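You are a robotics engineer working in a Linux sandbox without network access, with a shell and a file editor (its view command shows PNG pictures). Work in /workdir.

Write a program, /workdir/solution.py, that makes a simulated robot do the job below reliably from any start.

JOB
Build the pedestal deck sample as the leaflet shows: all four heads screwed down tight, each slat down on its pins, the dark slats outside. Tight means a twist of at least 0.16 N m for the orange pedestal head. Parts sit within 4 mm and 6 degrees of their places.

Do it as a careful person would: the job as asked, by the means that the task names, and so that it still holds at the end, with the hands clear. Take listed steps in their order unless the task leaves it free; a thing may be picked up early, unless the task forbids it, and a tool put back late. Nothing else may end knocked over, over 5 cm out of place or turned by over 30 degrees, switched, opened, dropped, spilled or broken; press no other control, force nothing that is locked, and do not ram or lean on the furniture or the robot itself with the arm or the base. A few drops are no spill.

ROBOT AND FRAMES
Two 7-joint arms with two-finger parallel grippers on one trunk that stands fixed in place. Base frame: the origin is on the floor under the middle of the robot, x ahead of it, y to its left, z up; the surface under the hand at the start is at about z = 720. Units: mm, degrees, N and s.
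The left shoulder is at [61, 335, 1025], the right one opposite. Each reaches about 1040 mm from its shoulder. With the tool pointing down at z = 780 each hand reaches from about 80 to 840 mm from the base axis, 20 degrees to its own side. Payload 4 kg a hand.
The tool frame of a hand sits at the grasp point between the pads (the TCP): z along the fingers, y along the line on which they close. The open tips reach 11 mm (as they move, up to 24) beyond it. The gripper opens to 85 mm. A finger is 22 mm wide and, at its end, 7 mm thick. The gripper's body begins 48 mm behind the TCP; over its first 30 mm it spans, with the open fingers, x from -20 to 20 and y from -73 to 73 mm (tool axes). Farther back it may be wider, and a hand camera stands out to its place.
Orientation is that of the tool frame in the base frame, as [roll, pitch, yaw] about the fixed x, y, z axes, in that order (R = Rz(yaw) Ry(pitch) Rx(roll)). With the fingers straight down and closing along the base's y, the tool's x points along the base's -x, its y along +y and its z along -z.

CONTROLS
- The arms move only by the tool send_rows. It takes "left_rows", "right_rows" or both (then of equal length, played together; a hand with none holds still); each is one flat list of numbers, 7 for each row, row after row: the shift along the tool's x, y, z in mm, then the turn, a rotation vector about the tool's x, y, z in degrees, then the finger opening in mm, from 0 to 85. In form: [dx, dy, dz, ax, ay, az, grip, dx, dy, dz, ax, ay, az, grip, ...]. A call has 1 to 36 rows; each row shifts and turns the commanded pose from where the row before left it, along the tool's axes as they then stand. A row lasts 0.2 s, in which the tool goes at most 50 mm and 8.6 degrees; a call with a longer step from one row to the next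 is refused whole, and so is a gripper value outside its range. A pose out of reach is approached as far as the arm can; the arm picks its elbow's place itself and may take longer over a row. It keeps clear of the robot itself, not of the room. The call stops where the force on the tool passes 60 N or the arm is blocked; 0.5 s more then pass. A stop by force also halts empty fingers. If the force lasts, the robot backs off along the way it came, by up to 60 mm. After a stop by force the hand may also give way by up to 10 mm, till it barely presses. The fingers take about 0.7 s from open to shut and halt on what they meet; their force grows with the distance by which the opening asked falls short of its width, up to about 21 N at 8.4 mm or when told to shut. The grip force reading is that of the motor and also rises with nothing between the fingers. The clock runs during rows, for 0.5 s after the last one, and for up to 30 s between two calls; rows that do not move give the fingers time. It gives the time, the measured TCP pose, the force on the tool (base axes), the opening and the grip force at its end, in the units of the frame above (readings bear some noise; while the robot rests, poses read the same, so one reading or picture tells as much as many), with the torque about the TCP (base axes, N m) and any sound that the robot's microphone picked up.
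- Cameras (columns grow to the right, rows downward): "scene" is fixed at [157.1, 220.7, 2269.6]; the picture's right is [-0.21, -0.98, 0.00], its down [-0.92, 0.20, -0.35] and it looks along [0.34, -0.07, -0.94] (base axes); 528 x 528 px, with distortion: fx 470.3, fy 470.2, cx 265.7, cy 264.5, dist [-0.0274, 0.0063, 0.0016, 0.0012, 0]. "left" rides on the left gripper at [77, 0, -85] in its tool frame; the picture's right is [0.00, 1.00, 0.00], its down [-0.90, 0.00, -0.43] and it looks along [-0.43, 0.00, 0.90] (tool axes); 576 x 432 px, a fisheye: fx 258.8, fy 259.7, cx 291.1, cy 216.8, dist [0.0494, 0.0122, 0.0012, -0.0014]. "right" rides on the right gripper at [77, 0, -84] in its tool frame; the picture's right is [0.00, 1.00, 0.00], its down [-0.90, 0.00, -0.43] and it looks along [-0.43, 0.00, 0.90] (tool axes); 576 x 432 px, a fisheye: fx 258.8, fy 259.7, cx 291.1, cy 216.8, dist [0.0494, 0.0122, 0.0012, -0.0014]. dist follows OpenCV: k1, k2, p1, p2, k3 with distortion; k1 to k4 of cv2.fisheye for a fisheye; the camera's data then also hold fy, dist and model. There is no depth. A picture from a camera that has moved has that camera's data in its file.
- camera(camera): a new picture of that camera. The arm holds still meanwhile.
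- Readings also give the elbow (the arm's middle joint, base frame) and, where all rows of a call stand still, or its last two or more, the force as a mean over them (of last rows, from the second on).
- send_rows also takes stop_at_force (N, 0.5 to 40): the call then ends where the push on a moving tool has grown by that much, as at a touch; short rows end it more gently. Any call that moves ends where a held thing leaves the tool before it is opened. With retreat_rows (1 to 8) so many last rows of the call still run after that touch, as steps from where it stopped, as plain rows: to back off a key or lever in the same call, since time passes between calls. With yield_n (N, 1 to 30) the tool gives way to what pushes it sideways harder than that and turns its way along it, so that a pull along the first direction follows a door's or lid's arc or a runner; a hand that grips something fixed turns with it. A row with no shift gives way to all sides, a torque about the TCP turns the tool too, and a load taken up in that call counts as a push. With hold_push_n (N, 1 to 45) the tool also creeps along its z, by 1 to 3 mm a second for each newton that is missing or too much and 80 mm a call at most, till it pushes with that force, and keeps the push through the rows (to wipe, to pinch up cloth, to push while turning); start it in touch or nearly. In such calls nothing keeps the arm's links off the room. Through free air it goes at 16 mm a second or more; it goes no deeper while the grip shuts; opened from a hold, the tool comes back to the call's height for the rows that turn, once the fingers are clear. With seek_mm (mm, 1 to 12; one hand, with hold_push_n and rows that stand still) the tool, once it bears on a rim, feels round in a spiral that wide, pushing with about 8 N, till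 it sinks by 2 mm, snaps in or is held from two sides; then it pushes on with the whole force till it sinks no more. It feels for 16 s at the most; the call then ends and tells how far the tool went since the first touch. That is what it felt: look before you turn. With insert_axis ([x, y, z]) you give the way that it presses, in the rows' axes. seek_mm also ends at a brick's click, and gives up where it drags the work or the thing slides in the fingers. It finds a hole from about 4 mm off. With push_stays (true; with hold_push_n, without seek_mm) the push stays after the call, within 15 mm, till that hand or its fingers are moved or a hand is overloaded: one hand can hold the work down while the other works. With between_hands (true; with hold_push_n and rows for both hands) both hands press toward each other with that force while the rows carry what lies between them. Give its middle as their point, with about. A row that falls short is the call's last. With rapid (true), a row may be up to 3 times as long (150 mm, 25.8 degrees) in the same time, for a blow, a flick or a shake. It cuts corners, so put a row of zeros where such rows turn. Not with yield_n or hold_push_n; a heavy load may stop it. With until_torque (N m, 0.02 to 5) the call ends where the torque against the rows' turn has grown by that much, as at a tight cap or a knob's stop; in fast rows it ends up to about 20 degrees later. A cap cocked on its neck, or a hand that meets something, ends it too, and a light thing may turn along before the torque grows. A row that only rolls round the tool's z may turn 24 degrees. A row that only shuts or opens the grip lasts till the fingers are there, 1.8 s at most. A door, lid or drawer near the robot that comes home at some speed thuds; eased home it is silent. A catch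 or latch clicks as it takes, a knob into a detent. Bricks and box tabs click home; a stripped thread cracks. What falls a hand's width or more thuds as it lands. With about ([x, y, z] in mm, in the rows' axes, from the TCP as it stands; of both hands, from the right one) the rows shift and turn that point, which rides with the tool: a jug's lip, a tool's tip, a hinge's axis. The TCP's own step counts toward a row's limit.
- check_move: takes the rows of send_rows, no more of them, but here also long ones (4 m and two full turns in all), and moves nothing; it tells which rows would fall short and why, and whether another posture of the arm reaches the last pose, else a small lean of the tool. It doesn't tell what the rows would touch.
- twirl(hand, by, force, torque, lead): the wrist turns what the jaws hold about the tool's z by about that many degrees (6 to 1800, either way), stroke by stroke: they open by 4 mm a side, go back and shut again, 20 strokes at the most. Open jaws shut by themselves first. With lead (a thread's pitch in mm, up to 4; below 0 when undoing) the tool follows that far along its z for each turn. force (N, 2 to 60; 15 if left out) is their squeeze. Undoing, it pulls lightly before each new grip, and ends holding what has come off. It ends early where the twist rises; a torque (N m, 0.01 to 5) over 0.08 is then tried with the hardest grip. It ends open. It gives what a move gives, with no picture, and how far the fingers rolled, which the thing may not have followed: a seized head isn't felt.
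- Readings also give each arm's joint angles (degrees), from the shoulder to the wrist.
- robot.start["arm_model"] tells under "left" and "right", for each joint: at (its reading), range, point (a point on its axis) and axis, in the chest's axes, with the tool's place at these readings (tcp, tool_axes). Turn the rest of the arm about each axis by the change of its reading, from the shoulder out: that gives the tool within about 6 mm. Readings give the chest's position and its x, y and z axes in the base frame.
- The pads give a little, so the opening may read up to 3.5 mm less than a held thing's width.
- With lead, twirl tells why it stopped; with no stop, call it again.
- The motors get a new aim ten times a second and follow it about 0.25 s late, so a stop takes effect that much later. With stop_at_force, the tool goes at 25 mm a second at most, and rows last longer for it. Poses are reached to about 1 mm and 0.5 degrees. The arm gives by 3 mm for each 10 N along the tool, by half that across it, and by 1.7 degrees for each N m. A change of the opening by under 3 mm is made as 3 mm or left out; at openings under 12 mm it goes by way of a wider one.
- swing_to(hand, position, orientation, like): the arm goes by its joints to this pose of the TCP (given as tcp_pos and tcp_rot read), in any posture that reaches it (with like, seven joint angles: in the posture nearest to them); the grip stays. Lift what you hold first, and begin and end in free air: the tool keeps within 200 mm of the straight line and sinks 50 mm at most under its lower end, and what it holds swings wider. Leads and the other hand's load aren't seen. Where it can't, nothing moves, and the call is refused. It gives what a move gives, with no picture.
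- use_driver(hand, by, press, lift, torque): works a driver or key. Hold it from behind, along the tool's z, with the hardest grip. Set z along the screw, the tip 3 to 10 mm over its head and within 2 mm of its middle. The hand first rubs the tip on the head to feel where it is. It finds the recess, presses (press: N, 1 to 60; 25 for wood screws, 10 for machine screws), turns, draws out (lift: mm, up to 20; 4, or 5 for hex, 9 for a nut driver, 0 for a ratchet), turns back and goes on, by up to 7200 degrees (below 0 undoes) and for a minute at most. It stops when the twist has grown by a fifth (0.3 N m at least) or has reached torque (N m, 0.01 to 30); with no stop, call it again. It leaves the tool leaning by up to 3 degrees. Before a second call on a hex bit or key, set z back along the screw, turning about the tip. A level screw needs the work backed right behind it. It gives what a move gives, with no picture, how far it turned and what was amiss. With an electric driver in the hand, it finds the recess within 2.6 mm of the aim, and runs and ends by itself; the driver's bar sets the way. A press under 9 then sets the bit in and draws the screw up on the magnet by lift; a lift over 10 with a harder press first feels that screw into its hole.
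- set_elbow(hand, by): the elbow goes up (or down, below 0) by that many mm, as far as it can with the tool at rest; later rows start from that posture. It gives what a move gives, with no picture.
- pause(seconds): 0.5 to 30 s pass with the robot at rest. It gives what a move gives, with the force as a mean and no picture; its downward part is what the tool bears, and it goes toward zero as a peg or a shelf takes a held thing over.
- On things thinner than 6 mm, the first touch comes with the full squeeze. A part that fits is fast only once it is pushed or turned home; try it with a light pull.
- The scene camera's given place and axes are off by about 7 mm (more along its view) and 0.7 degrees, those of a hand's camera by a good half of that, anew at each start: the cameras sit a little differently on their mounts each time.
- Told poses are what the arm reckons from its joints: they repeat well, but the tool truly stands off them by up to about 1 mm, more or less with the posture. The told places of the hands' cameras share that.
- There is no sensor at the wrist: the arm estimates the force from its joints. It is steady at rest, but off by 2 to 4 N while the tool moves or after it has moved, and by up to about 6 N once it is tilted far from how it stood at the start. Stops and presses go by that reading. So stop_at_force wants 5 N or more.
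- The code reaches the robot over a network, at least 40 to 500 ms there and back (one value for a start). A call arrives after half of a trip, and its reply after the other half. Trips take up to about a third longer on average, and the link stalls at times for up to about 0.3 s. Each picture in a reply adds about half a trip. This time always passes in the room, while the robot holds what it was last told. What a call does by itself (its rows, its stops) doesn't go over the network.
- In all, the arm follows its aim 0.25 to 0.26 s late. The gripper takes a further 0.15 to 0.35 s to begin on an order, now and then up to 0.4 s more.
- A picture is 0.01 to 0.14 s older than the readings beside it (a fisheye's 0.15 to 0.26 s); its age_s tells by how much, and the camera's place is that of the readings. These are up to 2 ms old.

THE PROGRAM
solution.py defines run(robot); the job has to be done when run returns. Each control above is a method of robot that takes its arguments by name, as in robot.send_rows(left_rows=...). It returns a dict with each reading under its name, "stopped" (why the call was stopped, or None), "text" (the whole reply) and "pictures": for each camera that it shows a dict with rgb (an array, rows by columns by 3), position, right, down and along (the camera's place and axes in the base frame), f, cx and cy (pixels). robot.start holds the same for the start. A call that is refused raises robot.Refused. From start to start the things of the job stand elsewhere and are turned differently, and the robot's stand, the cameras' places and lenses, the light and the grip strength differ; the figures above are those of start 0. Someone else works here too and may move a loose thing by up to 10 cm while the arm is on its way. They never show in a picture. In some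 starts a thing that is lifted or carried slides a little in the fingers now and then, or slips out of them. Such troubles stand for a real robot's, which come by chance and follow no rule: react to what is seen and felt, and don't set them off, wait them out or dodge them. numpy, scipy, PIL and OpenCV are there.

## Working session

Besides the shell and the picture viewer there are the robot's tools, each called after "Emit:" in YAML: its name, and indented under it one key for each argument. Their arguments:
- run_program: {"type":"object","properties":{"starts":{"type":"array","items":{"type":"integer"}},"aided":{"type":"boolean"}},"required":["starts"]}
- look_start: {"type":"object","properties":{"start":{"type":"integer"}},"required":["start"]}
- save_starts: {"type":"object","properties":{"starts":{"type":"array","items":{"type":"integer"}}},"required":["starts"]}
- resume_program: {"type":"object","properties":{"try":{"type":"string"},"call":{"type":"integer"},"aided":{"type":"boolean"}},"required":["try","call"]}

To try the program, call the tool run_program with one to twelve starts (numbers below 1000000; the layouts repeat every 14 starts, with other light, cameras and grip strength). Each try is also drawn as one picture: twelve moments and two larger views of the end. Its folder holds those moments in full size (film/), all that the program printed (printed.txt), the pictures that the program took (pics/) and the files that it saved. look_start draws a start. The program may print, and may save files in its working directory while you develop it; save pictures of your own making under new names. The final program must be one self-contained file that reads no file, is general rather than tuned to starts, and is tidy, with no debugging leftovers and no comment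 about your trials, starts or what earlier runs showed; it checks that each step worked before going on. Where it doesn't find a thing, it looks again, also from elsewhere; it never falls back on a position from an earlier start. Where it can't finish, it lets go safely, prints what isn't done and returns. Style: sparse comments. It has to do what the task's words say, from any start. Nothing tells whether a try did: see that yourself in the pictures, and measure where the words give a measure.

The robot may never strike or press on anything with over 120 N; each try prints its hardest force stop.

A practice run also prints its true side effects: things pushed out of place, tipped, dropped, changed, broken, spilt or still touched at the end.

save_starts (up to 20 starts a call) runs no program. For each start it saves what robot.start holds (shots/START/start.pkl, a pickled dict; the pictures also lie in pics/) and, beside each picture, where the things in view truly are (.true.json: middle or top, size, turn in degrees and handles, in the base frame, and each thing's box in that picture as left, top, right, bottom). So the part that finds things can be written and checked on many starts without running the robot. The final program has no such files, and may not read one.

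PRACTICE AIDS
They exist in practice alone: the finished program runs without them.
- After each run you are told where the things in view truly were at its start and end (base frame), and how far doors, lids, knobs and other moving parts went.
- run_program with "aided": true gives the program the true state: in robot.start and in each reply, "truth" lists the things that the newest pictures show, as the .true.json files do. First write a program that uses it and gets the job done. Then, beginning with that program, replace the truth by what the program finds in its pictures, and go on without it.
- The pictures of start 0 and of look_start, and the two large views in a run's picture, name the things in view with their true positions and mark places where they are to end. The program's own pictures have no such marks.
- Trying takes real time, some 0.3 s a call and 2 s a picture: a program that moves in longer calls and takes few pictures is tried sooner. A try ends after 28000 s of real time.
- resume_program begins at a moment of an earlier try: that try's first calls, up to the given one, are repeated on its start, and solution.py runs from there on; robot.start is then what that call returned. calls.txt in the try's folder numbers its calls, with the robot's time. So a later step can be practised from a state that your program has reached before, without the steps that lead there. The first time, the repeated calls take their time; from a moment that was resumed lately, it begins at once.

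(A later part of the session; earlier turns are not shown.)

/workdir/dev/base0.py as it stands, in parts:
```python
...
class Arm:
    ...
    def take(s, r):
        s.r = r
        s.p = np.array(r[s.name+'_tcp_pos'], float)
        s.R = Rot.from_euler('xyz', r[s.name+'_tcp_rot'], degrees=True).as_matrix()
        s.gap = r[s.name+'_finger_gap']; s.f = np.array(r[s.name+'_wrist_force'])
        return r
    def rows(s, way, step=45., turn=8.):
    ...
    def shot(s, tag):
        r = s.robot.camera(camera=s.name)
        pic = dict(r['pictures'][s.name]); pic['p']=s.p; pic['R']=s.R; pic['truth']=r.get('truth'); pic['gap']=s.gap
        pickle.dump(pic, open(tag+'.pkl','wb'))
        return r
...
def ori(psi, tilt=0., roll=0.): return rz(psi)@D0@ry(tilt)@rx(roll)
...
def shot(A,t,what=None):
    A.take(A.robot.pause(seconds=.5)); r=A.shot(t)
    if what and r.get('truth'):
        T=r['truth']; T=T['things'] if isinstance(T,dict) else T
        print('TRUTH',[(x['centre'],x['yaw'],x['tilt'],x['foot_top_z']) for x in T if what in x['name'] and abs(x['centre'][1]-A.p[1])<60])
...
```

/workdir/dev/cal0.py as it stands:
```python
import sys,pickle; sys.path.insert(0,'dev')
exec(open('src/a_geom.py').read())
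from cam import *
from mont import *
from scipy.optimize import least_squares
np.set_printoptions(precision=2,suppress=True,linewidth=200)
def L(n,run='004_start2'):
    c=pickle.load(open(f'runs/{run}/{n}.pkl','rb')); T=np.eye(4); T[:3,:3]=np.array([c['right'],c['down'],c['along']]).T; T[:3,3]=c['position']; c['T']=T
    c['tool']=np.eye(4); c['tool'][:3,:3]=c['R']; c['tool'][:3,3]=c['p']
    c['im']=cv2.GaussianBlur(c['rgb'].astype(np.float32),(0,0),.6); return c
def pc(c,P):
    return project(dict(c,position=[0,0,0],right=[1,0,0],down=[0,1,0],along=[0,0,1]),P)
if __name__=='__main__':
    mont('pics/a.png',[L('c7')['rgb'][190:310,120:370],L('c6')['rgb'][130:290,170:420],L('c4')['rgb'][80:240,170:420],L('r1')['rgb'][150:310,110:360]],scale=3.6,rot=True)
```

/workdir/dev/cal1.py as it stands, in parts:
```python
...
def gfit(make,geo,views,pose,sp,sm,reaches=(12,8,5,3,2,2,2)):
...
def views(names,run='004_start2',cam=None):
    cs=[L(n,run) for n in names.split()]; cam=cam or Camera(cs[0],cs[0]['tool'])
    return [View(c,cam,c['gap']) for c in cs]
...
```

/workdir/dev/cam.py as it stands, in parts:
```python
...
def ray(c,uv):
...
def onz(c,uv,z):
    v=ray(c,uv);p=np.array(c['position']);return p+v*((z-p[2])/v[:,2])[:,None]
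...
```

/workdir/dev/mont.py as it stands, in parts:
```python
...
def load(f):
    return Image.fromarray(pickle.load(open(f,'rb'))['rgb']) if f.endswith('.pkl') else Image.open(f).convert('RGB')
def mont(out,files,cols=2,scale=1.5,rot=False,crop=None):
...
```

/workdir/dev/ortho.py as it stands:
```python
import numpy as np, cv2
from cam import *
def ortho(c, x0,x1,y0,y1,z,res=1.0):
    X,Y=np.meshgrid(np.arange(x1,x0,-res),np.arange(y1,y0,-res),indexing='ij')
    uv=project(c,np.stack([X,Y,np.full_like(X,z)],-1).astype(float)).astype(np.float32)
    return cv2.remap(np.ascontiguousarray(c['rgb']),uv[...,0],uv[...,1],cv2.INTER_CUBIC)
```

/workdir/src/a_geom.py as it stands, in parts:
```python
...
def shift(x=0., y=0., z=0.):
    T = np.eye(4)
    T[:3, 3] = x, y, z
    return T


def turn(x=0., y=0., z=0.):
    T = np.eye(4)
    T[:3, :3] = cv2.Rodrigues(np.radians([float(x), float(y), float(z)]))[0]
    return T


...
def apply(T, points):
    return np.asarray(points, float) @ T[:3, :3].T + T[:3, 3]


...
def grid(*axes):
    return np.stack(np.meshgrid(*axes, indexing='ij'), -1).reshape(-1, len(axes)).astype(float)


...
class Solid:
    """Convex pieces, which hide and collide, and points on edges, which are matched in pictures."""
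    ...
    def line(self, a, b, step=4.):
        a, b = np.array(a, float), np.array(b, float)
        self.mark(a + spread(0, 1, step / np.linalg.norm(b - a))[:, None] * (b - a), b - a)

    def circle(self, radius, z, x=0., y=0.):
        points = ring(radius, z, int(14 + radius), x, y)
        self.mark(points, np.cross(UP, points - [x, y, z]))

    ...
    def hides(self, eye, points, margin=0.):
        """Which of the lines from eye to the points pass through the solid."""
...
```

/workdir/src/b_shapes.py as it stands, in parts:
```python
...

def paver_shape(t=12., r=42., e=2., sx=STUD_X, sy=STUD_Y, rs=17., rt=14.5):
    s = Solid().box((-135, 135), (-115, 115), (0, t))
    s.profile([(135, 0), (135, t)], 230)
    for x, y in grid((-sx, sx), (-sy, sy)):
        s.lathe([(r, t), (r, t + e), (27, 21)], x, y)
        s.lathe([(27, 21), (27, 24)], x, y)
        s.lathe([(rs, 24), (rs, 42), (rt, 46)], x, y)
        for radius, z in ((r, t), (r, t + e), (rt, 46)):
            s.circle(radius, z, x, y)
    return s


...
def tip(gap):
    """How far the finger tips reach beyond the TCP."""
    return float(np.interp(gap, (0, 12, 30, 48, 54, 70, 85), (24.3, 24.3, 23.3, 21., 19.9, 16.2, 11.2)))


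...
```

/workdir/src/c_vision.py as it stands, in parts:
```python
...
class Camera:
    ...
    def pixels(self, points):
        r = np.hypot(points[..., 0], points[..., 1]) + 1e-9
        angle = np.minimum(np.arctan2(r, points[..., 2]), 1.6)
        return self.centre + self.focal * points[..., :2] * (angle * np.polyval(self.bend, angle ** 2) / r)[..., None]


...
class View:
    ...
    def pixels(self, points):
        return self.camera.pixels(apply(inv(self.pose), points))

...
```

View /workdir/pics/a.png

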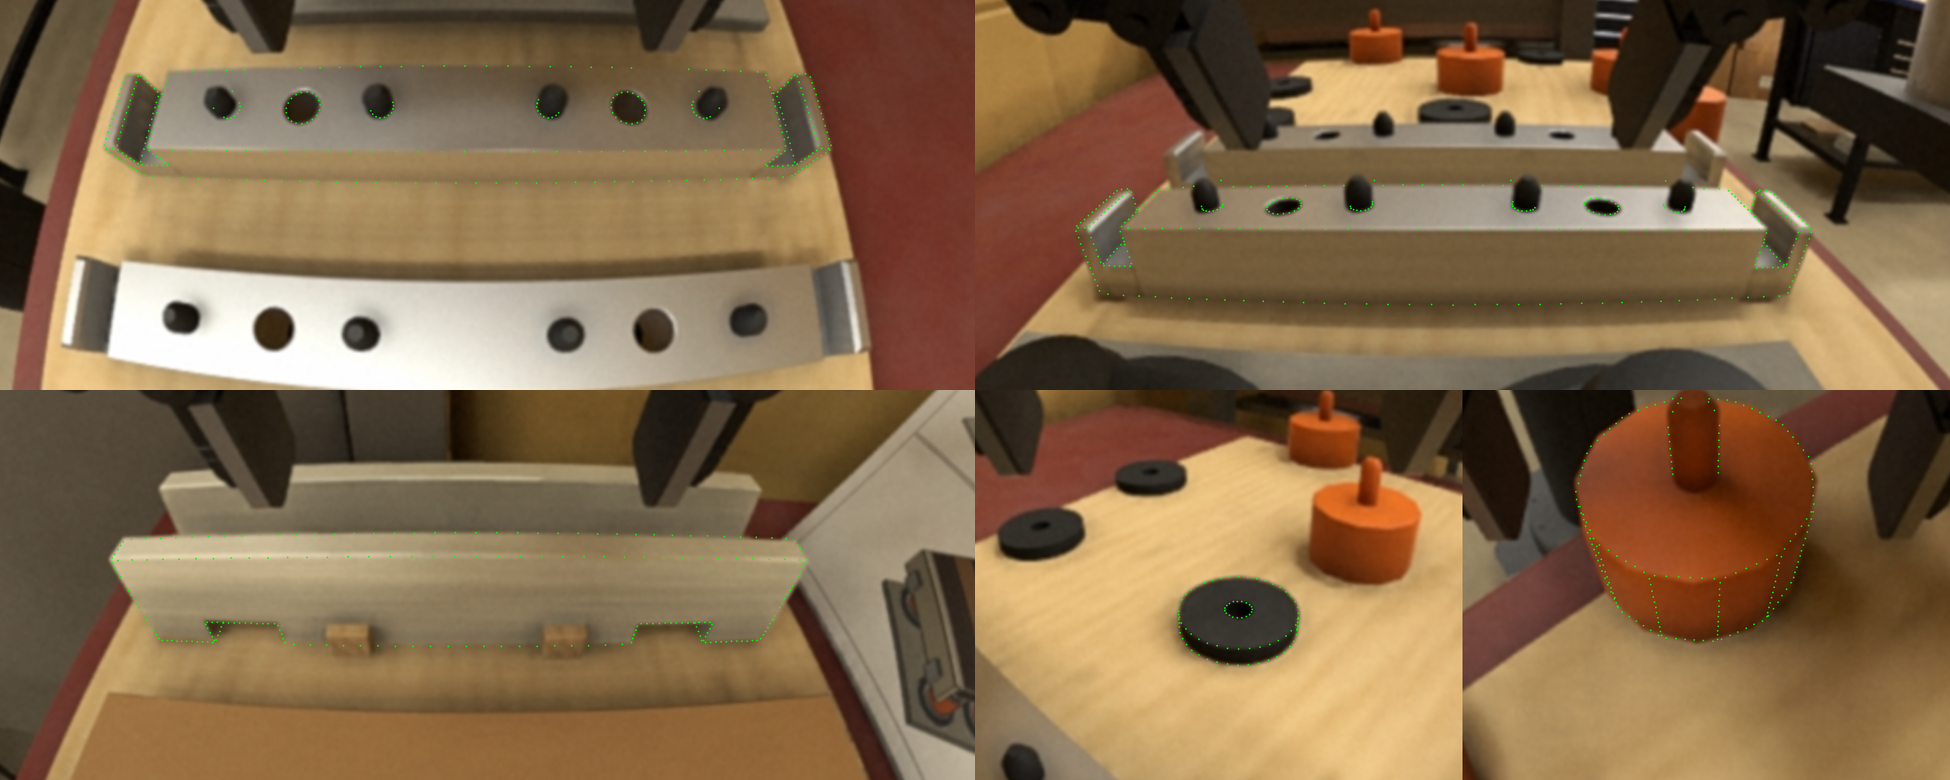

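```bash
cd /workdir && cat dev/base0.py > solution.py; cat >> solution.py <<'EOF'
def run(robot):
    t0=time.time(); print('began',t0)
    L, R = Arm(robot,'left'), Arm(robot,'right')
    plan=[(([670,183,900],-170,0),([640,-250,950],170,0)),
          (([660,183,880],-90,-20),([690,-270,930],90,0)),
          (([690,150,880],0,0),([740,-230,930],0,10)),
          (([650,163,880],90,-20),([620,-280,930],-80,0)),
          (([640,520,950],90,0),([620,-20,900],-80,0)),
          (([650,670,920],10,10),([590,40,900],0,10))]
    for i,(l,r) in enumerate(plan):
        a=L.rows([(l[0],ori(*l[1:]),85)],48,8.4); b=R.rows([(r[0],ori(*r[1:]),85)],48,8.4)
        n=max(len(a),len(b))+1
        a+=[[0]*6+[85]]*(n-len(a)); b+=[[0]*6+[85]]*(n-len(b))
        o=robot.send_rows(left_rows=np.ravel(a).tolist(),right_rows=np.ravel(b).tolist()); L.take(o); R.take(o)
        print(o['clock'],np.round(L.p-l[0],1),np.round(R.p-r[0],1),o['stopped'],file=open('log.txt','a'))
        L.shot('L%d'%i); R.shot('R%d'%i)
    print('took',time.time()-t0)
EOF
```

```text
(no output)
```

Emit:
run_program:
  starts: [0,1,4,12,13]

```text
start 0: the program ran to its end; ended at 21 s after 18 calls; force stops 0; side effects: none; picture: runs/006_start0/film.png
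truly, at the start (base frame, mm): black joist pad middle [590.0, -146.0, 735.0], turned -101.0 degrees; black joist pad middle [684.0, -367.0, 735.0], turned 20.0 degrees; black joist pad middle [684.0, -242.0, 735.0], turned 112.0 degrees; black joist pad middle [546.0, -389.0, 735.0], turned 103.0 degrees; aluminum joist middle [673.0, -2.0, 750.0], turned -90.0 degrees; ivory rim board middle [668.0, 688.0, 754.0], turned 0.0 degrees; aluminum joist middle [673.0, -70.0, 750.0], turned -90.0 degrees; ivory rim board middle [668.0, 733.0, 754.0], turned 0.0 degrees; walnut deck slat middle [673.0, 378.0, 741.0], turned 0.0 degrees; sand deck slat middle [673.0, 458.0, 741.0], turned 0.0 degrees; sand deck slat middle [673.0, 618.0, 741.0], turned 0.0 degrees; walnut deck slat middle [673.0, 538.0, 741.0], turned 0.0 degrees; orange pedestal head middle [840.0, -226.0, 753.0], turned -180.0 degrees; orange pedestal head middle [591.0, -238.0, 757.0], turned -159.0 degrees; orange pedestal head middle [793.0, -148.0, 757.0], turned 145.0 degrees; orange pedestal head middle [770.0, -363.0, 757.0], turned -47.0 degrees
truly, at the end (base frame, mm): black joist pad middle [590.0, -146.0, 735.0], turned -101.0 degrees; black joist pad middle [684.0, -367.0, 735.0], turned 20.0 degrees; black joist pad middle [684.0, -242.0, 735.0], turned 112.0 degrees; black joist pad middle [546.0, -389.0, 735.0], turned 103.0 degrees; aluminum joist middle [673.0, -2.0, 750.0], turned -90.0 degrees; ivory rim board middle [668.0, 688.0, 754.0], turned 0.0 degrees; aluminum joist middle [673.0, -70.0, 750.0], turned -90.0 degrees; ivory rim board middle [668.0, 733.0, 754.0], turned 0.0 degrees; walnut deck slat middle [673.0, 378.0, 741.0], turned 0.0 degrees; sand deck slat middle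 [673.0, 458.0, 741.0], turned 0.0 degrees; sand deck slat middle [673.0, 618.0, 741.0], turned 0.0 degrees; walnut deck slat middle [673.0, 538.0, 741.0], turned 0.0 degrees; orange pedestal head middle [840.0, -226.0, 753.0], turned -180.0 degrees; orange pedestal head middle [591.0, -238.0, 757.0], turned -159.0 degrees; orange pedestal head middle [793.0, -148.0, 757.0], turned 145.0 degrees; orange pedestal head middle [770.0, -363.0, 757.0], turned -47.0 degrees
began 1798105923.6768258
took 43.604292154312134

start 1: the program ran to its end; ended at 19 s after 18 calls; force stops 0; side effects: none; picture: runs/006_start1/film.png
truly, at the start (base frame, mm): black joist pad middle [728.0, -315.0, 735.0], turned 145.0 degrees; black joist pad middle [770.0, -396.0, 732.0], turned 159.0 degrees; black joist pad middle [831.0, -278.0, 735.0], turned -157.0 degrees; black joist pad middle [590.0, -384.0, 735.0], turned 66.0 degrees; aluminum joist middle [739.0, -18.0, 750.0], turned -92.0 degrees; ivory rim board middle [718.0, 688.0, 754.0], turned 0.0 degrees; aluminum joist middle [723.0, -70.0, 750.0], turned -90.0 degrees; ivory rim board middle [718.0, 733.0, 754.0], turned 0.0 degrees; walnut deck slat middle [676.0, 386.0, 741.0], turned 0.0 degrees; sand deck slat middle [723.0, 458.0, 741.0], turned 0.0 degrees; sand deck slat middle [723.0, 618.0, 741.0], turned 0.0 degrees; walnut deck slat middle [723.0, 538.0, 741.0], turned 0.0 degrees; orange pedestal head middle [549.0, 8.0, 754.0], turned -51.0 degrees; orange pedestal head middle [583.0, -177.0, 757.0], turned 158.0 degrees; orange pedestal head middle [552.0, 100.0, 755.0], turned 175.0 degrees; orange pedestal head middle [678.0, -208.0, 757.0], turned 5.0 degrees
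truly, at the end (base frame, mm): black joist pad middle [728.0, -315.0, 735.0], turned 145.0 degrees; black joist pad middle [770.0, -396.0, 732.0], turned 159.0 degrees; black joist pad middle [831.0, -278.0, 735.0], turned -157.0 degrees; black joist pad middle [590.0, -384.0, 735.0], turned 66.0 degrees; aluminum joist middle [739.0, -18.0, 750.0], turned -92.0 degrees; ivory rim board middle [718.0, 688.0, 754.0], turned 0.0 degrees; aluminum joist middle [723.0, -70.0, 750.0], turned -90.0 degrees; ivory rim board middle [718.0, 733.0, 754.0], turned 0.0 degrees; walnut deck slat middle [676.0, 386.0, 741.0], turned 0.0 degrees; sand deck slat middle [723.0, 458.0, 741.0], turned 0.0 degrees; sand deck slat middle [723.0, 618.0, 741.0], turned 0.0 degrees; walnut deck slat middle [723.0, 538.0, 741.0], turned 0.0 degrees; orange pedestal head middle [549.0, 8.0, 754.0], turned -51.0 degrees; orange pedestal head middle [583.0, -177.0, 757.0], turned 158.0 degrees; orange pedestal head middle [552.0, 100.0, 755.0], turned 175.0 degrees; orange pedestal head middle [678.0, -208.0, 757.0], turned 5.0 degrees
began 1798105925.669202
took 41.67979145050049

start 4: the program ran to its end; ended at 22 s after 18 calls; force stops 0; side effects: none; picture: runs/006_start4/film.png
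truly, at the start (base frame, mm): black joist pad middle [561.0, -364.0, 735.0], turned -180.0 degrees; black joist pad middle [546.0, -142.0, 735.0], turned -51.0 degrees; black joist pad middle [689.0, -234.0, 735.0], turned 126.0 degrees; black joist pad middle [827.0, -232.0, 733.0], turned -24.0 degrees; aluminum joist middle [542.0, 144.0, 750.0], turned -178.0 degrees; ivory rim board middle [668.0, 688.0, 754.0], turned 0.0 degrees; aluminum joist middle [703.0, -5.0, 750.0], turned -100.0 degrees; ivory rim board middle [668.0, 733.0, 754.0], turned 0.0 degrees; walnut deck slat middle [673.0, 378.0, 741.0], turned 0.0 degrees; sand deck slat middle [673.0, 458.0, 741.0], turned 0.0 degrees; sand deck slat middle [673.0, 618.0, 741.0], turned 0.0 degrees; walnut deck slat middle [673.0, 538.0, 741.0], turned 0.0 degrees; orange pedestal head middle [669.0, -133.0, 757.0], turned -163.0 degrees; orange pedestal head middle [691.0, -367.0, 757.0], turned 3.0 degrees; orange pedestal head middle [842.0, -153.0, 752.0], turned -80.0 degrees; orange pedestal head middle [768.0, -373.0, 757.0], turned -2.0 degrees
truly, at the end (base frame, mm): black joist pad middle [561.0, -364.0, 735.0], turned -180.0 degrees; black joist pad middle [546.0, -142.0, 735.0], turned -51.0 degrees; black joist pad middle [689.0, -234.0, 735.0], turned 126.0 degrees; black joist pad middle [827.0, -232.0, 733.0], turned -24.0 degrees; aluminum joist middle [542.0, 144.0, 750.0], turned -178.0 degrees; ivory rim board middle [668.0, 688.0, 754.0], turned 0.0 degrees; aluminum joist middle [703.0, -5.0, 750.0], turned -100.0 degrees; ivory rim board middle [668.0, 733.0, 754.0], turned 0.0 degrees; walnut deck slat middle [673.0, 378.0, 741.0], turned 0.0 degrees; sand deck slat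 middle [673.0, 458.0, 741.0], turned 0.0 degrees; sand deck slat middle [673.0, 618.0, 741.0], turned 0.0 degrees; walnut deck slat middle [673.0, 538.0, 741.0], turned 0.0 degrees; orange pedestal head middle [669.0, -133.0, 757.0], turned -163.0 degrees; orange pedestal head middle [691.0, -367.0, 757.0], turned 3.0 degrees; orange pedestal head middle [842.0, -153.0, 752.0], turned -80.0 degrees; orange pedestal head middle [768.0, -373.0, 757.0], turned -2.0 degrees
began 1798105922.6969209
took 44.203725814819336

start 12: the program ran to its end; ended at 21 s after 18 calls; force stops 0; side effects: none; picture: runs/006_start12/film.png
truly, at the start (base frame, mm): black joist pad middle [554.0, -331.0, 735.0], turned -19.0 degrees; black joist pad middle [699.0, -373.0, 735.0], turned -75.0 degrees; black joist pad middle [789.0, -336.0, 735.0], turned 128.0 degrees; black joist pad middle [830.0, -187.0, 732.0], turned -165.0 degrees; aluminum joist middle [833.0, -12.0, 749.0], turned -92.0 degrees; ivory rim board middle [668.0, 688.0, 754.0], turned 0.0 degrees; aluminum joist middle [673.0, -70.0, 750.0], turned -90.0 degrees; ivory rim board middle [668.0, 733.0, 754.0], turned 0.0 degrees; walnut deck slat middle [673.0, 378.0, 741.0], turned 0.0 degrees; sand deck slat middle [673.0, 458.0, 741.0], turned 0.0 degrees; sand deck slat middle [673.0, 618.0, 741.0], turned 0.0 degrees; walnut deck slat middle [673.0, 538.0, 741.0], turned 0.0 degrees; orange pedestal head middle [573.0, -152.0, 757.0], turned 180.0 degrees; orange pedestal head middle [556.0, -242.0, 757.0], turned 24.0 degrees; orange pedestal head middle [716.0, -140.0, 757.0], turned -179.0 degrees; orange pedestal head middle [668.0, -242.0, 757.0], turned 180.0 degrees
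truly, at the end (base frame, mm): black joist pad middle [554.0, -331.0, 735.0], turned -19.0 degrees; black joist pad middle [699.0, -373.0, 735.0], turned -75.0 degrees; black joist pad middle [789.0, -336.0, 735.0], turned 128.0 degrees; black joist pad middle [830.0, -187.0, 732.0], turned -165.0 degrees; aluminum joist middle [833.0, -12.0, 749.0], turned -92.0 degrees; ivory rim board middle [668.0, 688.0, 754.0], turned 0.0 degrees; aluminum joist middle [673.0, -70.0, 750.0], turned -90.0 degrees; ivory rim board middle [668.0, 733.0, 754.0], turned 0.0 degrees; walnut deck slat middle [673.0, 378.0, 741.0], turned 0.0 degrees; sand deck slat middle [673.0, 458.0, 741.0], turned 0.0 degrees; sand deck slat middle [673.0, 618.0, 741.0], turned 0.0 degrees; walnut deck slat middle [673.0, 538.0, 741.0], turned 0.0 degrees; orange pedestal head middle [573.0, -152.0, 757.0], turned 180.0 degrees; orange pedestal head middle [556.0, -242.0, 757.0], turned 24.0 degrees; orange pedestal head middle [716.0, -140.0, 757.0], turned -179.0 degrees; orange pedestal head middle [668.0, -242.0, 757.0], turned 180.0 degrees
began 1798105925.266939
took 45.52237057685852

start 13: the program ran to its end; ended at 28 s after 18 calls; force stops 0; side effects: none; picture: runs/006_start13/film.png
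truly, at the start (base frame, mm): black joist pad middle [548.0, -318.0, 735.0], turned 41.0 degrees; black joist pad middle [757.0, -391.0, 734.0], turned -111.0 degrees; black joist pad middle [829.0, -270.0, 733.0], turned 16.0 degrees; black joist pad middle [518.0, -155.0, 735.0], turned -89.0 degrees; aluminum joist middle [720.0, 2.0, 750.0], turned 92.0 degrees; ivory rim board middle [668.0, 688.0, 754.0], turned 0.0 degrees; aluminum joist middle [683.0, -66.0, 750.0], turned 89.0 degrees; ivory rim board middle [668.0, 733.0, 754.0], turned 0.0 degrees; walnut deck slat middle [526.0, 262.0, 741.0], turned 86.0 degrees; sand deck slat middle [673.0, 458.0, 741.0], turned 0.0 degrees; sand deck slat middle [673.0, 618.0, 741.0], turned 0.0 degrees; walnut deck slat middle [673.0, 538.0, 741.0], turned 0.0 degrees; orange pedestal head middle [525.0, 61.0, 757.0], turned -67.0 degrees; orange pedestal head middle [527.0, -227.0, 757.0], turned 108.0 degrees; orange pedestal head middle [700.0, -229.0, 757.0], turned -34.0 degrees; orange pedestal head middle [553.0, -406.0, 752.0], turned -66.0 degrees
truly, at the end (base frame, mm): black joist pad middle [548.0, -318.0, 735.0], turned 41.0 degrees; black joist pad middle [757.0, -391.0, 734.0], turned -111.0 degrees; black joist pad middle [829.0, -270.0, 733.0], turned 16.0 degrees; black joist pad middle [518.0, -155.0, 735.0], turned -89.0 degrees; aluminum joist middle [720.0, 2.0, 750.0], turned 92.0 degrees; ivory rim board middle [668.0, 688.0, 754.0], turned 0.0 degrees; aluminum joist middle [683.0, -66.0, 750.0], turned 89.0 degrees; ivory rim board middle [668.0, 733.0, 754.0], turned 0.0 degrees; walnut deck slat middle [526.0, 262.0, 741.0], turned 86.0 degrees; sand deck slat middle [673.0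, 458.0, 741.0], turned 0.0 degrees; sand deck slat middle [673.0, 618.0, 741.0], turned 0.0 degrees; walnut deck slat middle [673.0, 538.0, 741.0], turned 0.0 degrees; orange pedestal head middle [525.0, 61.0, 757.0], turned -67.0 degrees; orange pedestal head middle [527.0, -227.0, 757.0], turned 108.0 degrees; orange pedestal head middle [700.0, -229.0, 757.0], turned -34.0 degrees; orange pedestal head middle [553.0, -406.0, 752.0], turned -66.0 degrees
began 1798105958.2244692
took 50.90762162208557
```

```bash
cd /workdir; ls runs; cat runs/006*/log.txt
```

```text
002_start13
003_start2
004_start2
005_start2
006_start0
006_start1
006_start12
006_start13
006_start4
2.2 [ 0.2  0.5 -0.2] [ 0.   0.  -0.4] None
5.8 [ 0.1 -0.1  0. ] [0.4 0.2 0.1] None
9.5 [0.  0.  0.2] [-0.7 -0.1 -0.3] None
13.3 [-0.1  0.  -0.2] [ 0.3 -0.9  0.5] None
16.7 [ 0.6  0.  -0.1] [ 0.1  0.4 -1. ] None
20.3 [-0.6 -0.3 -0.1] [ 0.1  0.2 -0.6] None
2.4 [-0.2  0.8 -0.4] [-0.1  0.3  0.2] None
5.5 [ 0.1 -0.3  1. ] [ 0.6 -1.1  0.7] None
8.9 [ 0.2  0.2 -0.3] [-0.5  1.  -1.1] None
12.2 [ 0.1 -0.3 -0.1] [-0.5  0.1  0.1] None
15.2 [-0.5  0.1  0.7] [ 1.4 -0.4  0.2] None
18.5 [ 0.5 -0.1 -1.4] [ 0.1  0.  -0.1] None
2.4 [0.2 0.5 0.4] [-0.3 -0.3 -0.4] None
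6.0 [-0.5 -0.2  0. ] [-0.1  0.3 -1. ] None
9.8 [0.4 0.1 0. ] [ 0.5 -0.4  0.8] None
13.5 [-0.8  0.3  0.1] [ 0.   0.6 -0.2] None
16.8 [ 0.1 -0.2  1.3] [ 0.3 -0.3  0.9] None
20.4 [-0.7 -0.2 -0.9] [-0.3  0.   0.1] None
2.1 [0.2 0.2 0. ] [-0.1  0.   0.3] None
6.7 [-0.5 -0.6 -0.7] [ 0.2 -0.2 -0.1] None
11.7 [0.  0.3 0.3] [0.7 0.  0.8] None
16.7 [0.2 0.2 0.9] [-0.8  0.6 -0.8] None
21.3 [-0.7  0.6 -1.6] [-0.6 -0.3 -0.9] None
26.2 [-0.3  0.3  1.3] [-0.2  0.3 -0.4] None
1.9 [0.  0.8 0.1] [ 0.4  0.2 -0.1] None
5.6 [-0.4 -0.3  0.2] [-0.3  0.1 -0.3] None
9.5 [ 0.5  0.  -0.3] [-0.7  0.2  0.6] None
13.5 [-0.7  0.4  0.4] [0.1 0.  0.4] None
17.0 [ 0.   0.2 -1.1] [-0.5  0.1 -1.2] None
20.7 [-0.4  0.1  0.2] [0.2 0.2 0.5] None
```

```bash
cd /workdir && cat > dev/cal3.py <<'EOF'
from cal1 import *
from ortho import ortho
V=views('c0 c1 c2 c3 c4 c5 c6 g85'); cam=V[0].camera; cam.mount=np.load('dev/mount2L.npy')
ims=[]
for n in ('g85','g48','g12'):
    v=views(n,cam=cam)[0]; g=L(n)['gap']
    im=cv2.resize((255*(np.clip(v.image,0,255)/255)**.55).astype(np.uint8),None,fx=4,fy=4,interpolation=cv2.INTER_CUBIC)
    h,t=g/2,tip(g)
    for s in (1,-1):
      for a,b in [((-11,h,t),(11,h,t)),((11,h,t),(11,h+7.5,t)),((11,h,t),(11,h,t-38)),((-11,h,t),(-11,h,t-38)),((11,h+7.5,t),(11,h+7.5,t-38))]:
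        for p in cam.pixels(apply(inv(cam.mount),np.linspace(a,b,8)*[1,s,1])): cv2.circle(im,tuple(np.round((p+.5)*4-.5).astype(int)),2,(0,255,0),-1)
    c=L(n); uv=grid(np.arange(432),np.arange(576))[:,::-1]; r=ray(dict(c,right=[1,0,0],down=[0,1,0],along=[0,0,1]),uv)
    m=v.hand.hides(cam.mount[:3,3],apply(cam.mount,r*500),0).reshape(432,576).astype(np.uint8)
    cs,_=cv2.findContours(cv2.resize(m,None,fx=4,fy=4,interpolation=0),cv2.RETR_LIST,1); cv2.drawContours(im,cs,-1,(255,0,0),2)
    ims.append(im[900:,100:2200])
mont('pics/a.png',ims,cols=1,scale=.6,rot=True)
mont('pics/b.png',['runs/006_start13/R0.pkl','runs/006_start13/R1.pkl','runs/006_start13/R3.pkl','runs/006_start13/L5.pkl'],scale=1.25)
EOF
python3 dev/cal3.py
```

```text
(no output)
```

View /workdir/pics/a.png

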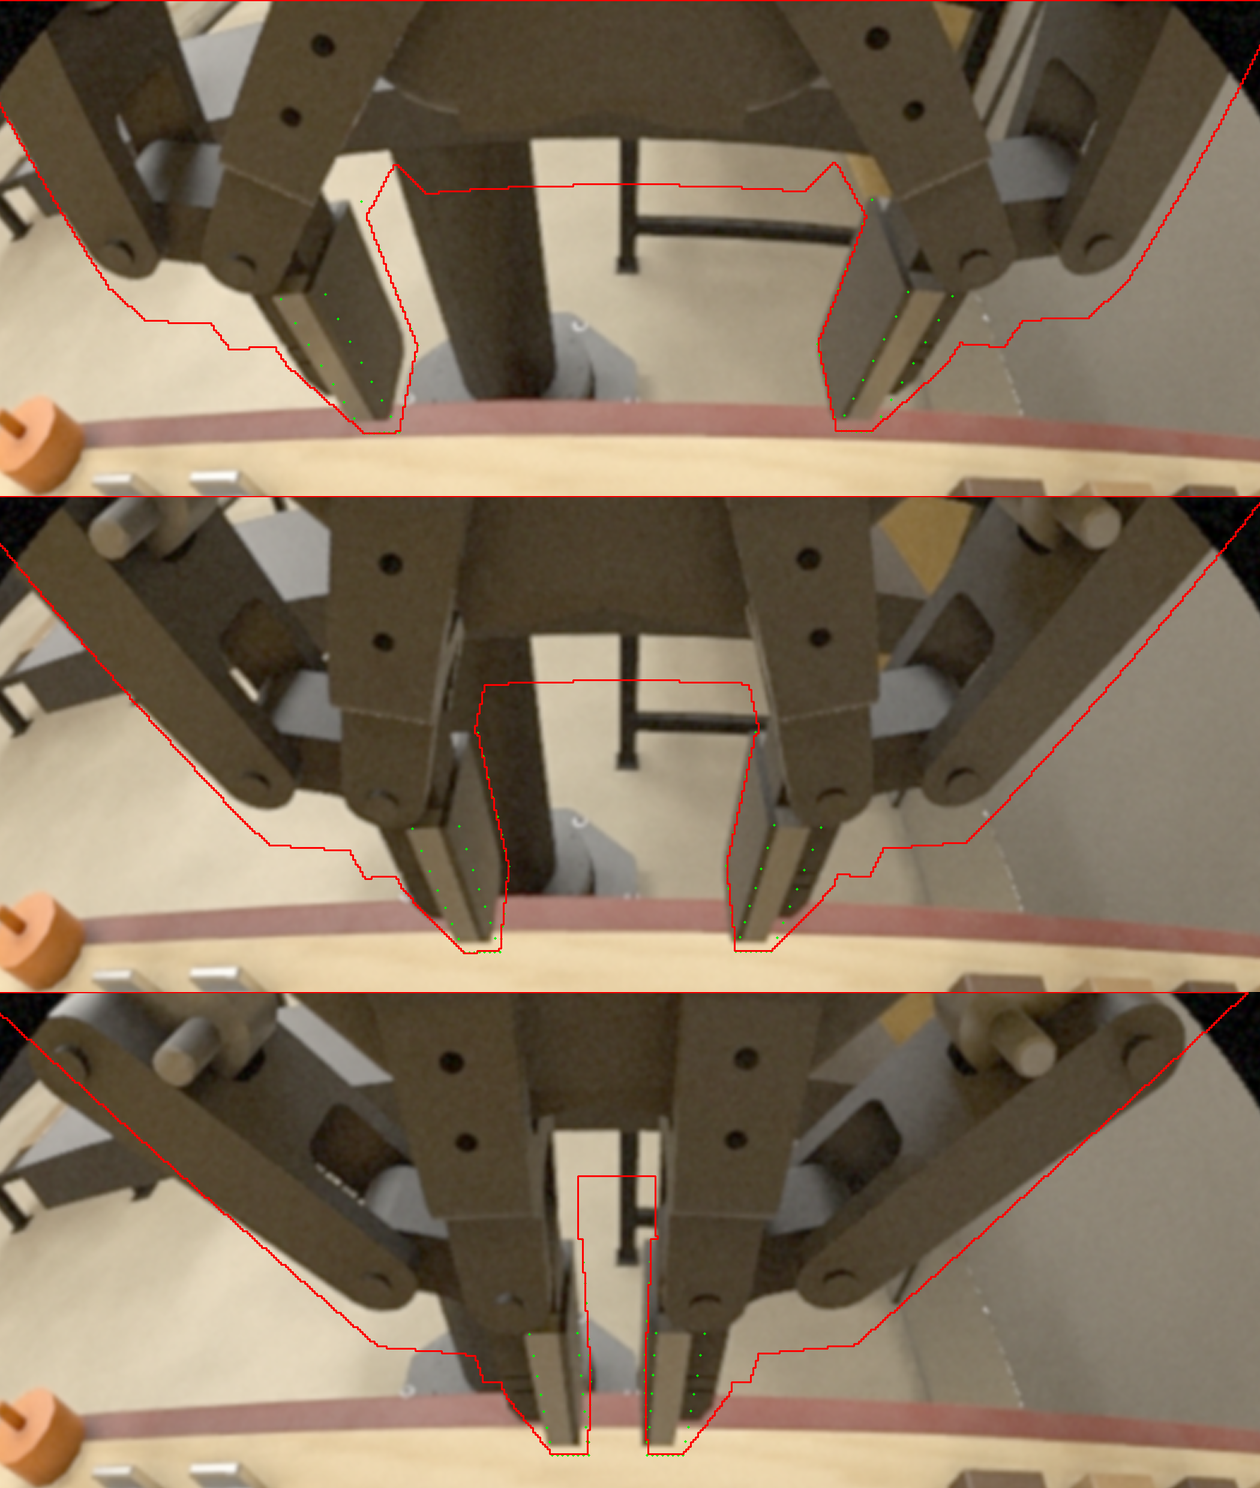

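View /workdir/pics/b.png

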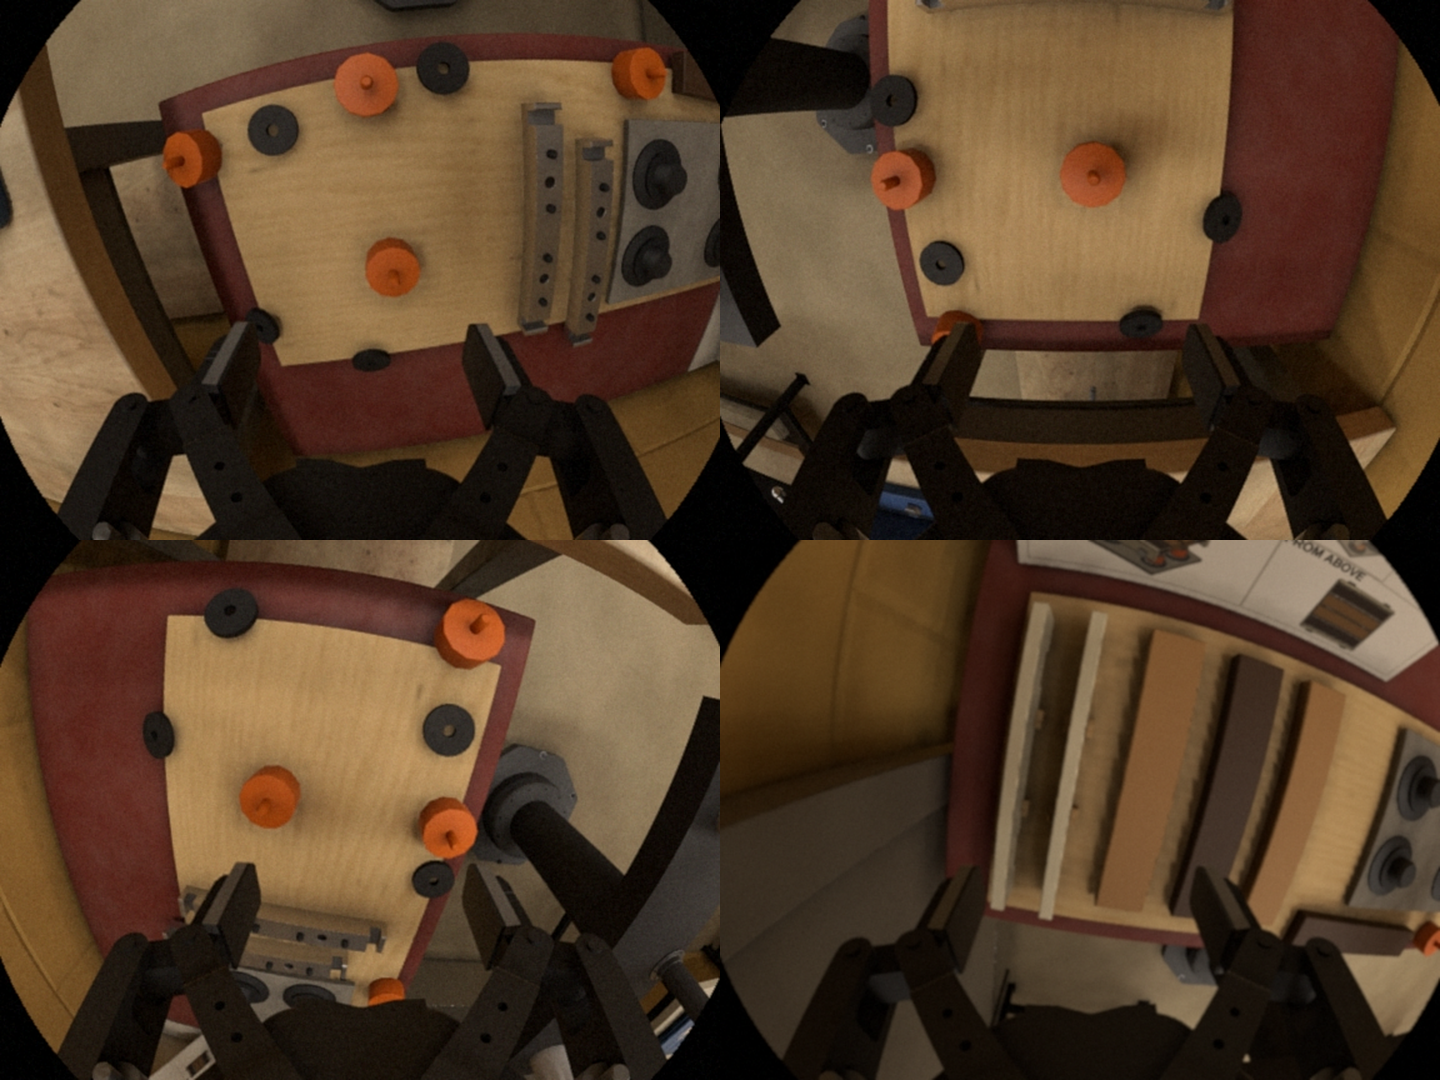

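```bash
cd /workdir && sed -i 's/def paver_shape(t=12., r=42., e=2., sx=STUD_X, sy=STUD_Y, rs=17., rt=14.5)/def paver_shape(t=12., r=42., e=3., sx=STUD_X, sy=STUD_Y, rs=18.3, rt=15.5,hx=134.7,hy=114.7)/; s/s.profile(\[(135, 0), (135, t)\], 230)/s.profile([(hx, 0), (hx, t)], 2*hy)/; s/box((-135, 135), (-115, 115), (0, t))/box((-hx, hx), (-hy, hy), (0, t))/' src/b_shapes.py && cat > dev/cal4.py <<'EOF'
from cal1 import *
import copy
def yz(obs):
    A=[];b=[]
    for c,uv in obs:
        v=ray(c,np.array(uv)/1.25)[0];n=np.array([v[2],-v[1]]);A.append(n);b.append(n@c['position'][1:])
    return np.linalg.lstsq(np.array(A),np.array(b),rcond=None)[0]
r='006_start13';R0,R1,R3,L5=[L(n,r) for n in ('R0','R1','R3','L5')]
print('bench top',yz([(R0,(25,60)),(R0,(140,390)),(R1,(1160-720,470)),(R1,(1393-720,430))]))
print('bench low',yz([(R0,(52,60)),(R0,(170,385)),(R1,(1090-720,443))]))
print('table',onz(R0,np.array([(160,103),(300,455)])/1.25,720),onz(R1,np.array([(1330-720,330)])/1.25,720),onz(L5,np.array([(950-720,745),(995-720,545),(1017-720,563),(1380-720,681)])/1.25,720))
print('board',onz(R0,np.array([(202,113),(283,366)])/1.25,731),onz(L5,np.array([(1030-720,593),(988-720,906)])/1.25,731))
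def fingers(t=10.5,w=11.,th=7.,h=42.5,l=37.):
    s=Solid()
    for k in (-1,1):
        s.box((-w,w),(k*h,k*(h+th)),(t-38,t))
        s.line((-w,k*h,t-32),(-w,k*h,t-1),1.5); s.line((-w+1,k*h,t),(w-1,k*h,t),1.5); s.line((w,k*(h+1),t),(w,k*(h+th-1),t),.4); s.line((w,k*(h+th),t-1),(w,k*(h+th),t-7),1)
    return s
for s in (0,1,4,12,13):
  for side,names in (('L','L0 L1 L2 L3'),('R','R0 R4 R5')):
    print(s,side)
    V=views(names,'006_start%d'%s); cam=V[0].camera
    T,S=gfit(paver_shape,{},V,shift(688+50*(s==1),183,731)@turn(z=90),[5,5,5,0,0,2],[5,5,5,1,1,1])
    if side=='L': gfit(paver_shape,dict(hx=134.7,hy=114.7,r=42),V,T,[5,5,5,0,0,2],[0]*6,(2,2))
    V=views(' '.join(side+str(i) for i in range(6)),'006_start%d'%s,cam)
    for v in V: v.tool=np.eye(4); v.hand=Solid()
    gfit(fingers,dict(w=11,th=7),V,np.eye(4),[3,3,3,0,0,0],[0]*6)
EOF
python3 dev/cal4.py | sed 's/mount \[0. 0. 0. 0. 0. 0.\]//'
```

```text
bench top [-429.15  883.74]
bench low [-455.95  833.89]
table [[ 489.61 -434.37  720.  ]
 [1034.08 -429.33  720.  ]] [[1026.94 -421.85  720.  ]] [[7168.32  108.31  720.  ]
 [ 103.46  730.15  720.  ]
 [  41.83  687.1   720.  ]
 [7238.49 7350.02  720.  ]]
board [[ 516.34 -384.55  731.  ]
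 [ 819.19 -385.14  731.  ]] [[ -85.24  651.21  731.  ]
 [1419.64  695.06  731.  ]]
0 L
pose [687.83 182.   731.29] [ 0.    0.   90.07] mount [-2.48 -2.32  2.24  0.29  0.35  0.04] {} med 0.171
pose [687.81 182.01 731.43] [ 0.    0.   90.08]  {'hx': 134.64, 'hy': 114.51, 'r': 41.94} med 0.157
pose [-0.48 -1.03 -0.33] [0. 0. 0.]  {'w': 9.56, 'th': 8.23} med 0.115
0 R
pose [688.98 183.31 726.54] [ 0.    0.   89.91] mount [-0.97  0.84  0.53 -0.16 -0.3  -0.  ] {} med 0.216
pose [-1.27 -0.22  4.49] [0. 0. 0.]  {'w': 9.74, 'th': 8.19} med 0.102
1 L
pose [738.84 183.81 732.24] [ 0.    0.   89.92] mount [ 2.13  0.77  0.71 -0.13  0.01  0.66] {} med 0.174
pose [738.83 183.8  732.36] [ 0.    0.   89.92]  {'hx': 134.5, 'hy': 114.64, 'r': 41.93} med 0.161
pose [-0.8   0.55 -0.14] [0. 0. 0.]  {'w': 9.67, 'th': 8.29} med 0.088
1 R
pose [737.86 184.03 727.19] [ 0.   0.  90.1] mount [-0.51  2.21 -0.34  0.07  0.48  0.2 ] {} med 0.225
pose [-1.37 -0.18  4.27] [0. 0. 0.]  {'w': 9.79, 'th': 8.27} med 0.082
4 L
pose [689.67 183.01 732.07] [ 0.    0.   90.43] mount [-0.71  5.25 -7.5  -0.14  0.14 -0.34] {} med 0.176
pose [689.66 183.01 732.16] [ 0.    0.   90.43]  {'hx': 134.74, 'hy': 114.55, 'r': 41.94} med 0.173
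pose [-1.1  -0.45 -0.16] [0. 0. 0.]  {'w': 9.75, 'th': 8.08} med 0.162
4 R
pose [687.48 184.67 727.13] [ 0.    0.   90.28] mount [ 1.75 -0.65  4.99 -0.01  0.18 -0.53] {} med 0.211
pose [-1.85  0.49  4.6 ] [0. 0. 0.]  {'w': 9.76, 'th': 8.21} med 0.194
12 L
pose [686.8  181.32 733.22] [ 0.    0.   89.81] mount [-1.36  2.68  6.13 -0.64 -0.07  0.09] {} med 0.196
pose [686.77 181.31 733.41] [ 0.    0.   89.82]  {'hx': 134.41, 'hy': 114.41, 'r': 41.96} med 0.196
pose [ 0.23 -0.01 -1.4 ] [0. 0. 0.]  {'w': 9.66, 'th': 8.42} med 0.144
12 R
pose [688.78 183.25 723.38] [ 0.    0.   89.83] mount [-1.81 -4.21  7.74 -0.44 -0.17  0.33] {} med 0.187
pose [-1.81 -0.5   7.76] [0. 0. 0.]  {'w': 9.64, 'th': 8.44} med 0.127
13 L
pose [687.75 181.81 730.68] [ 0.    0.   90.13] mount [-1.92 -1.52 -6.99 -0.12  0.16 -0.3 ] {} med 0.151
pose [687.74 181.83 730.79] [ 0.    0.   90.13]  {'hx': 134.73, 'hy': 114.66, 'r': 41.92} med 0.135
pose [ 0.71 -0.87 -0.36] [0. 0. 0.]  {'w': 9.55, 'th': 7.97} med 0.109
13 R
pose [688.51 183.44 723.35] [ 0.    0.   89.89] mount [-0.25 -2.18 -2.04  0.12  0.34 -0.13] {} med 0.189
pose [-1.39 -0.68  7.05] [0. 0. 0.]  {'w': 9.69, 'th': 8.11} med 0.101
```

```bash
cd /workdir && cat > dev/cal5.py <<'EOF'
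from cal1 import *
from ortho import ortho
cs=[pickle.load(open('shots/%d/start.pkl'%s,'rb'))['pictures'][k] for s,k in ((13,'right'),(5,'right'),(2,'right'),(7,'scene'))]+[L('R0','006_start13'),L('R2','006_start13')]
ims=[]
for z in (880,905):
  for c in cs:
    im=ortho(c,400,1000,-700,-380,z,1.2).copy()
    for y in (-450,-500): cv2.line(im,(int((-380-y)/1.2),0),(int((-380-y)/1.2),600),(0,255,0),1)
    for x in (500,600,700): cv2.line(im,(0,int((1000-x)/1.2)),(600,int((1000-x)/1.2)),(0,255,0),1)
    ims.append(im)
mont('pics/a.png',ims,cols=6,scale=1)
c=L('L5','006_start13')
print(onz(c,(np.array([(950,745),(995,545),(1017,563),(1380,681)])-[720,540])/1.25,720),onz(c,(np.array([(1030,593),(988,906)])-[720,540])/1.25,731))
EOF
python3 dev/cal5.py
```

```text
[[668.61 804.21 720.  ]
 [866.8  794.6  720.  ]
 [849.24 769.2  720.  ]
 [840.74 359.7  720.  ]] [[816.19 748.29 731.  ]
 [509.14 747.62 731.  ]]
```

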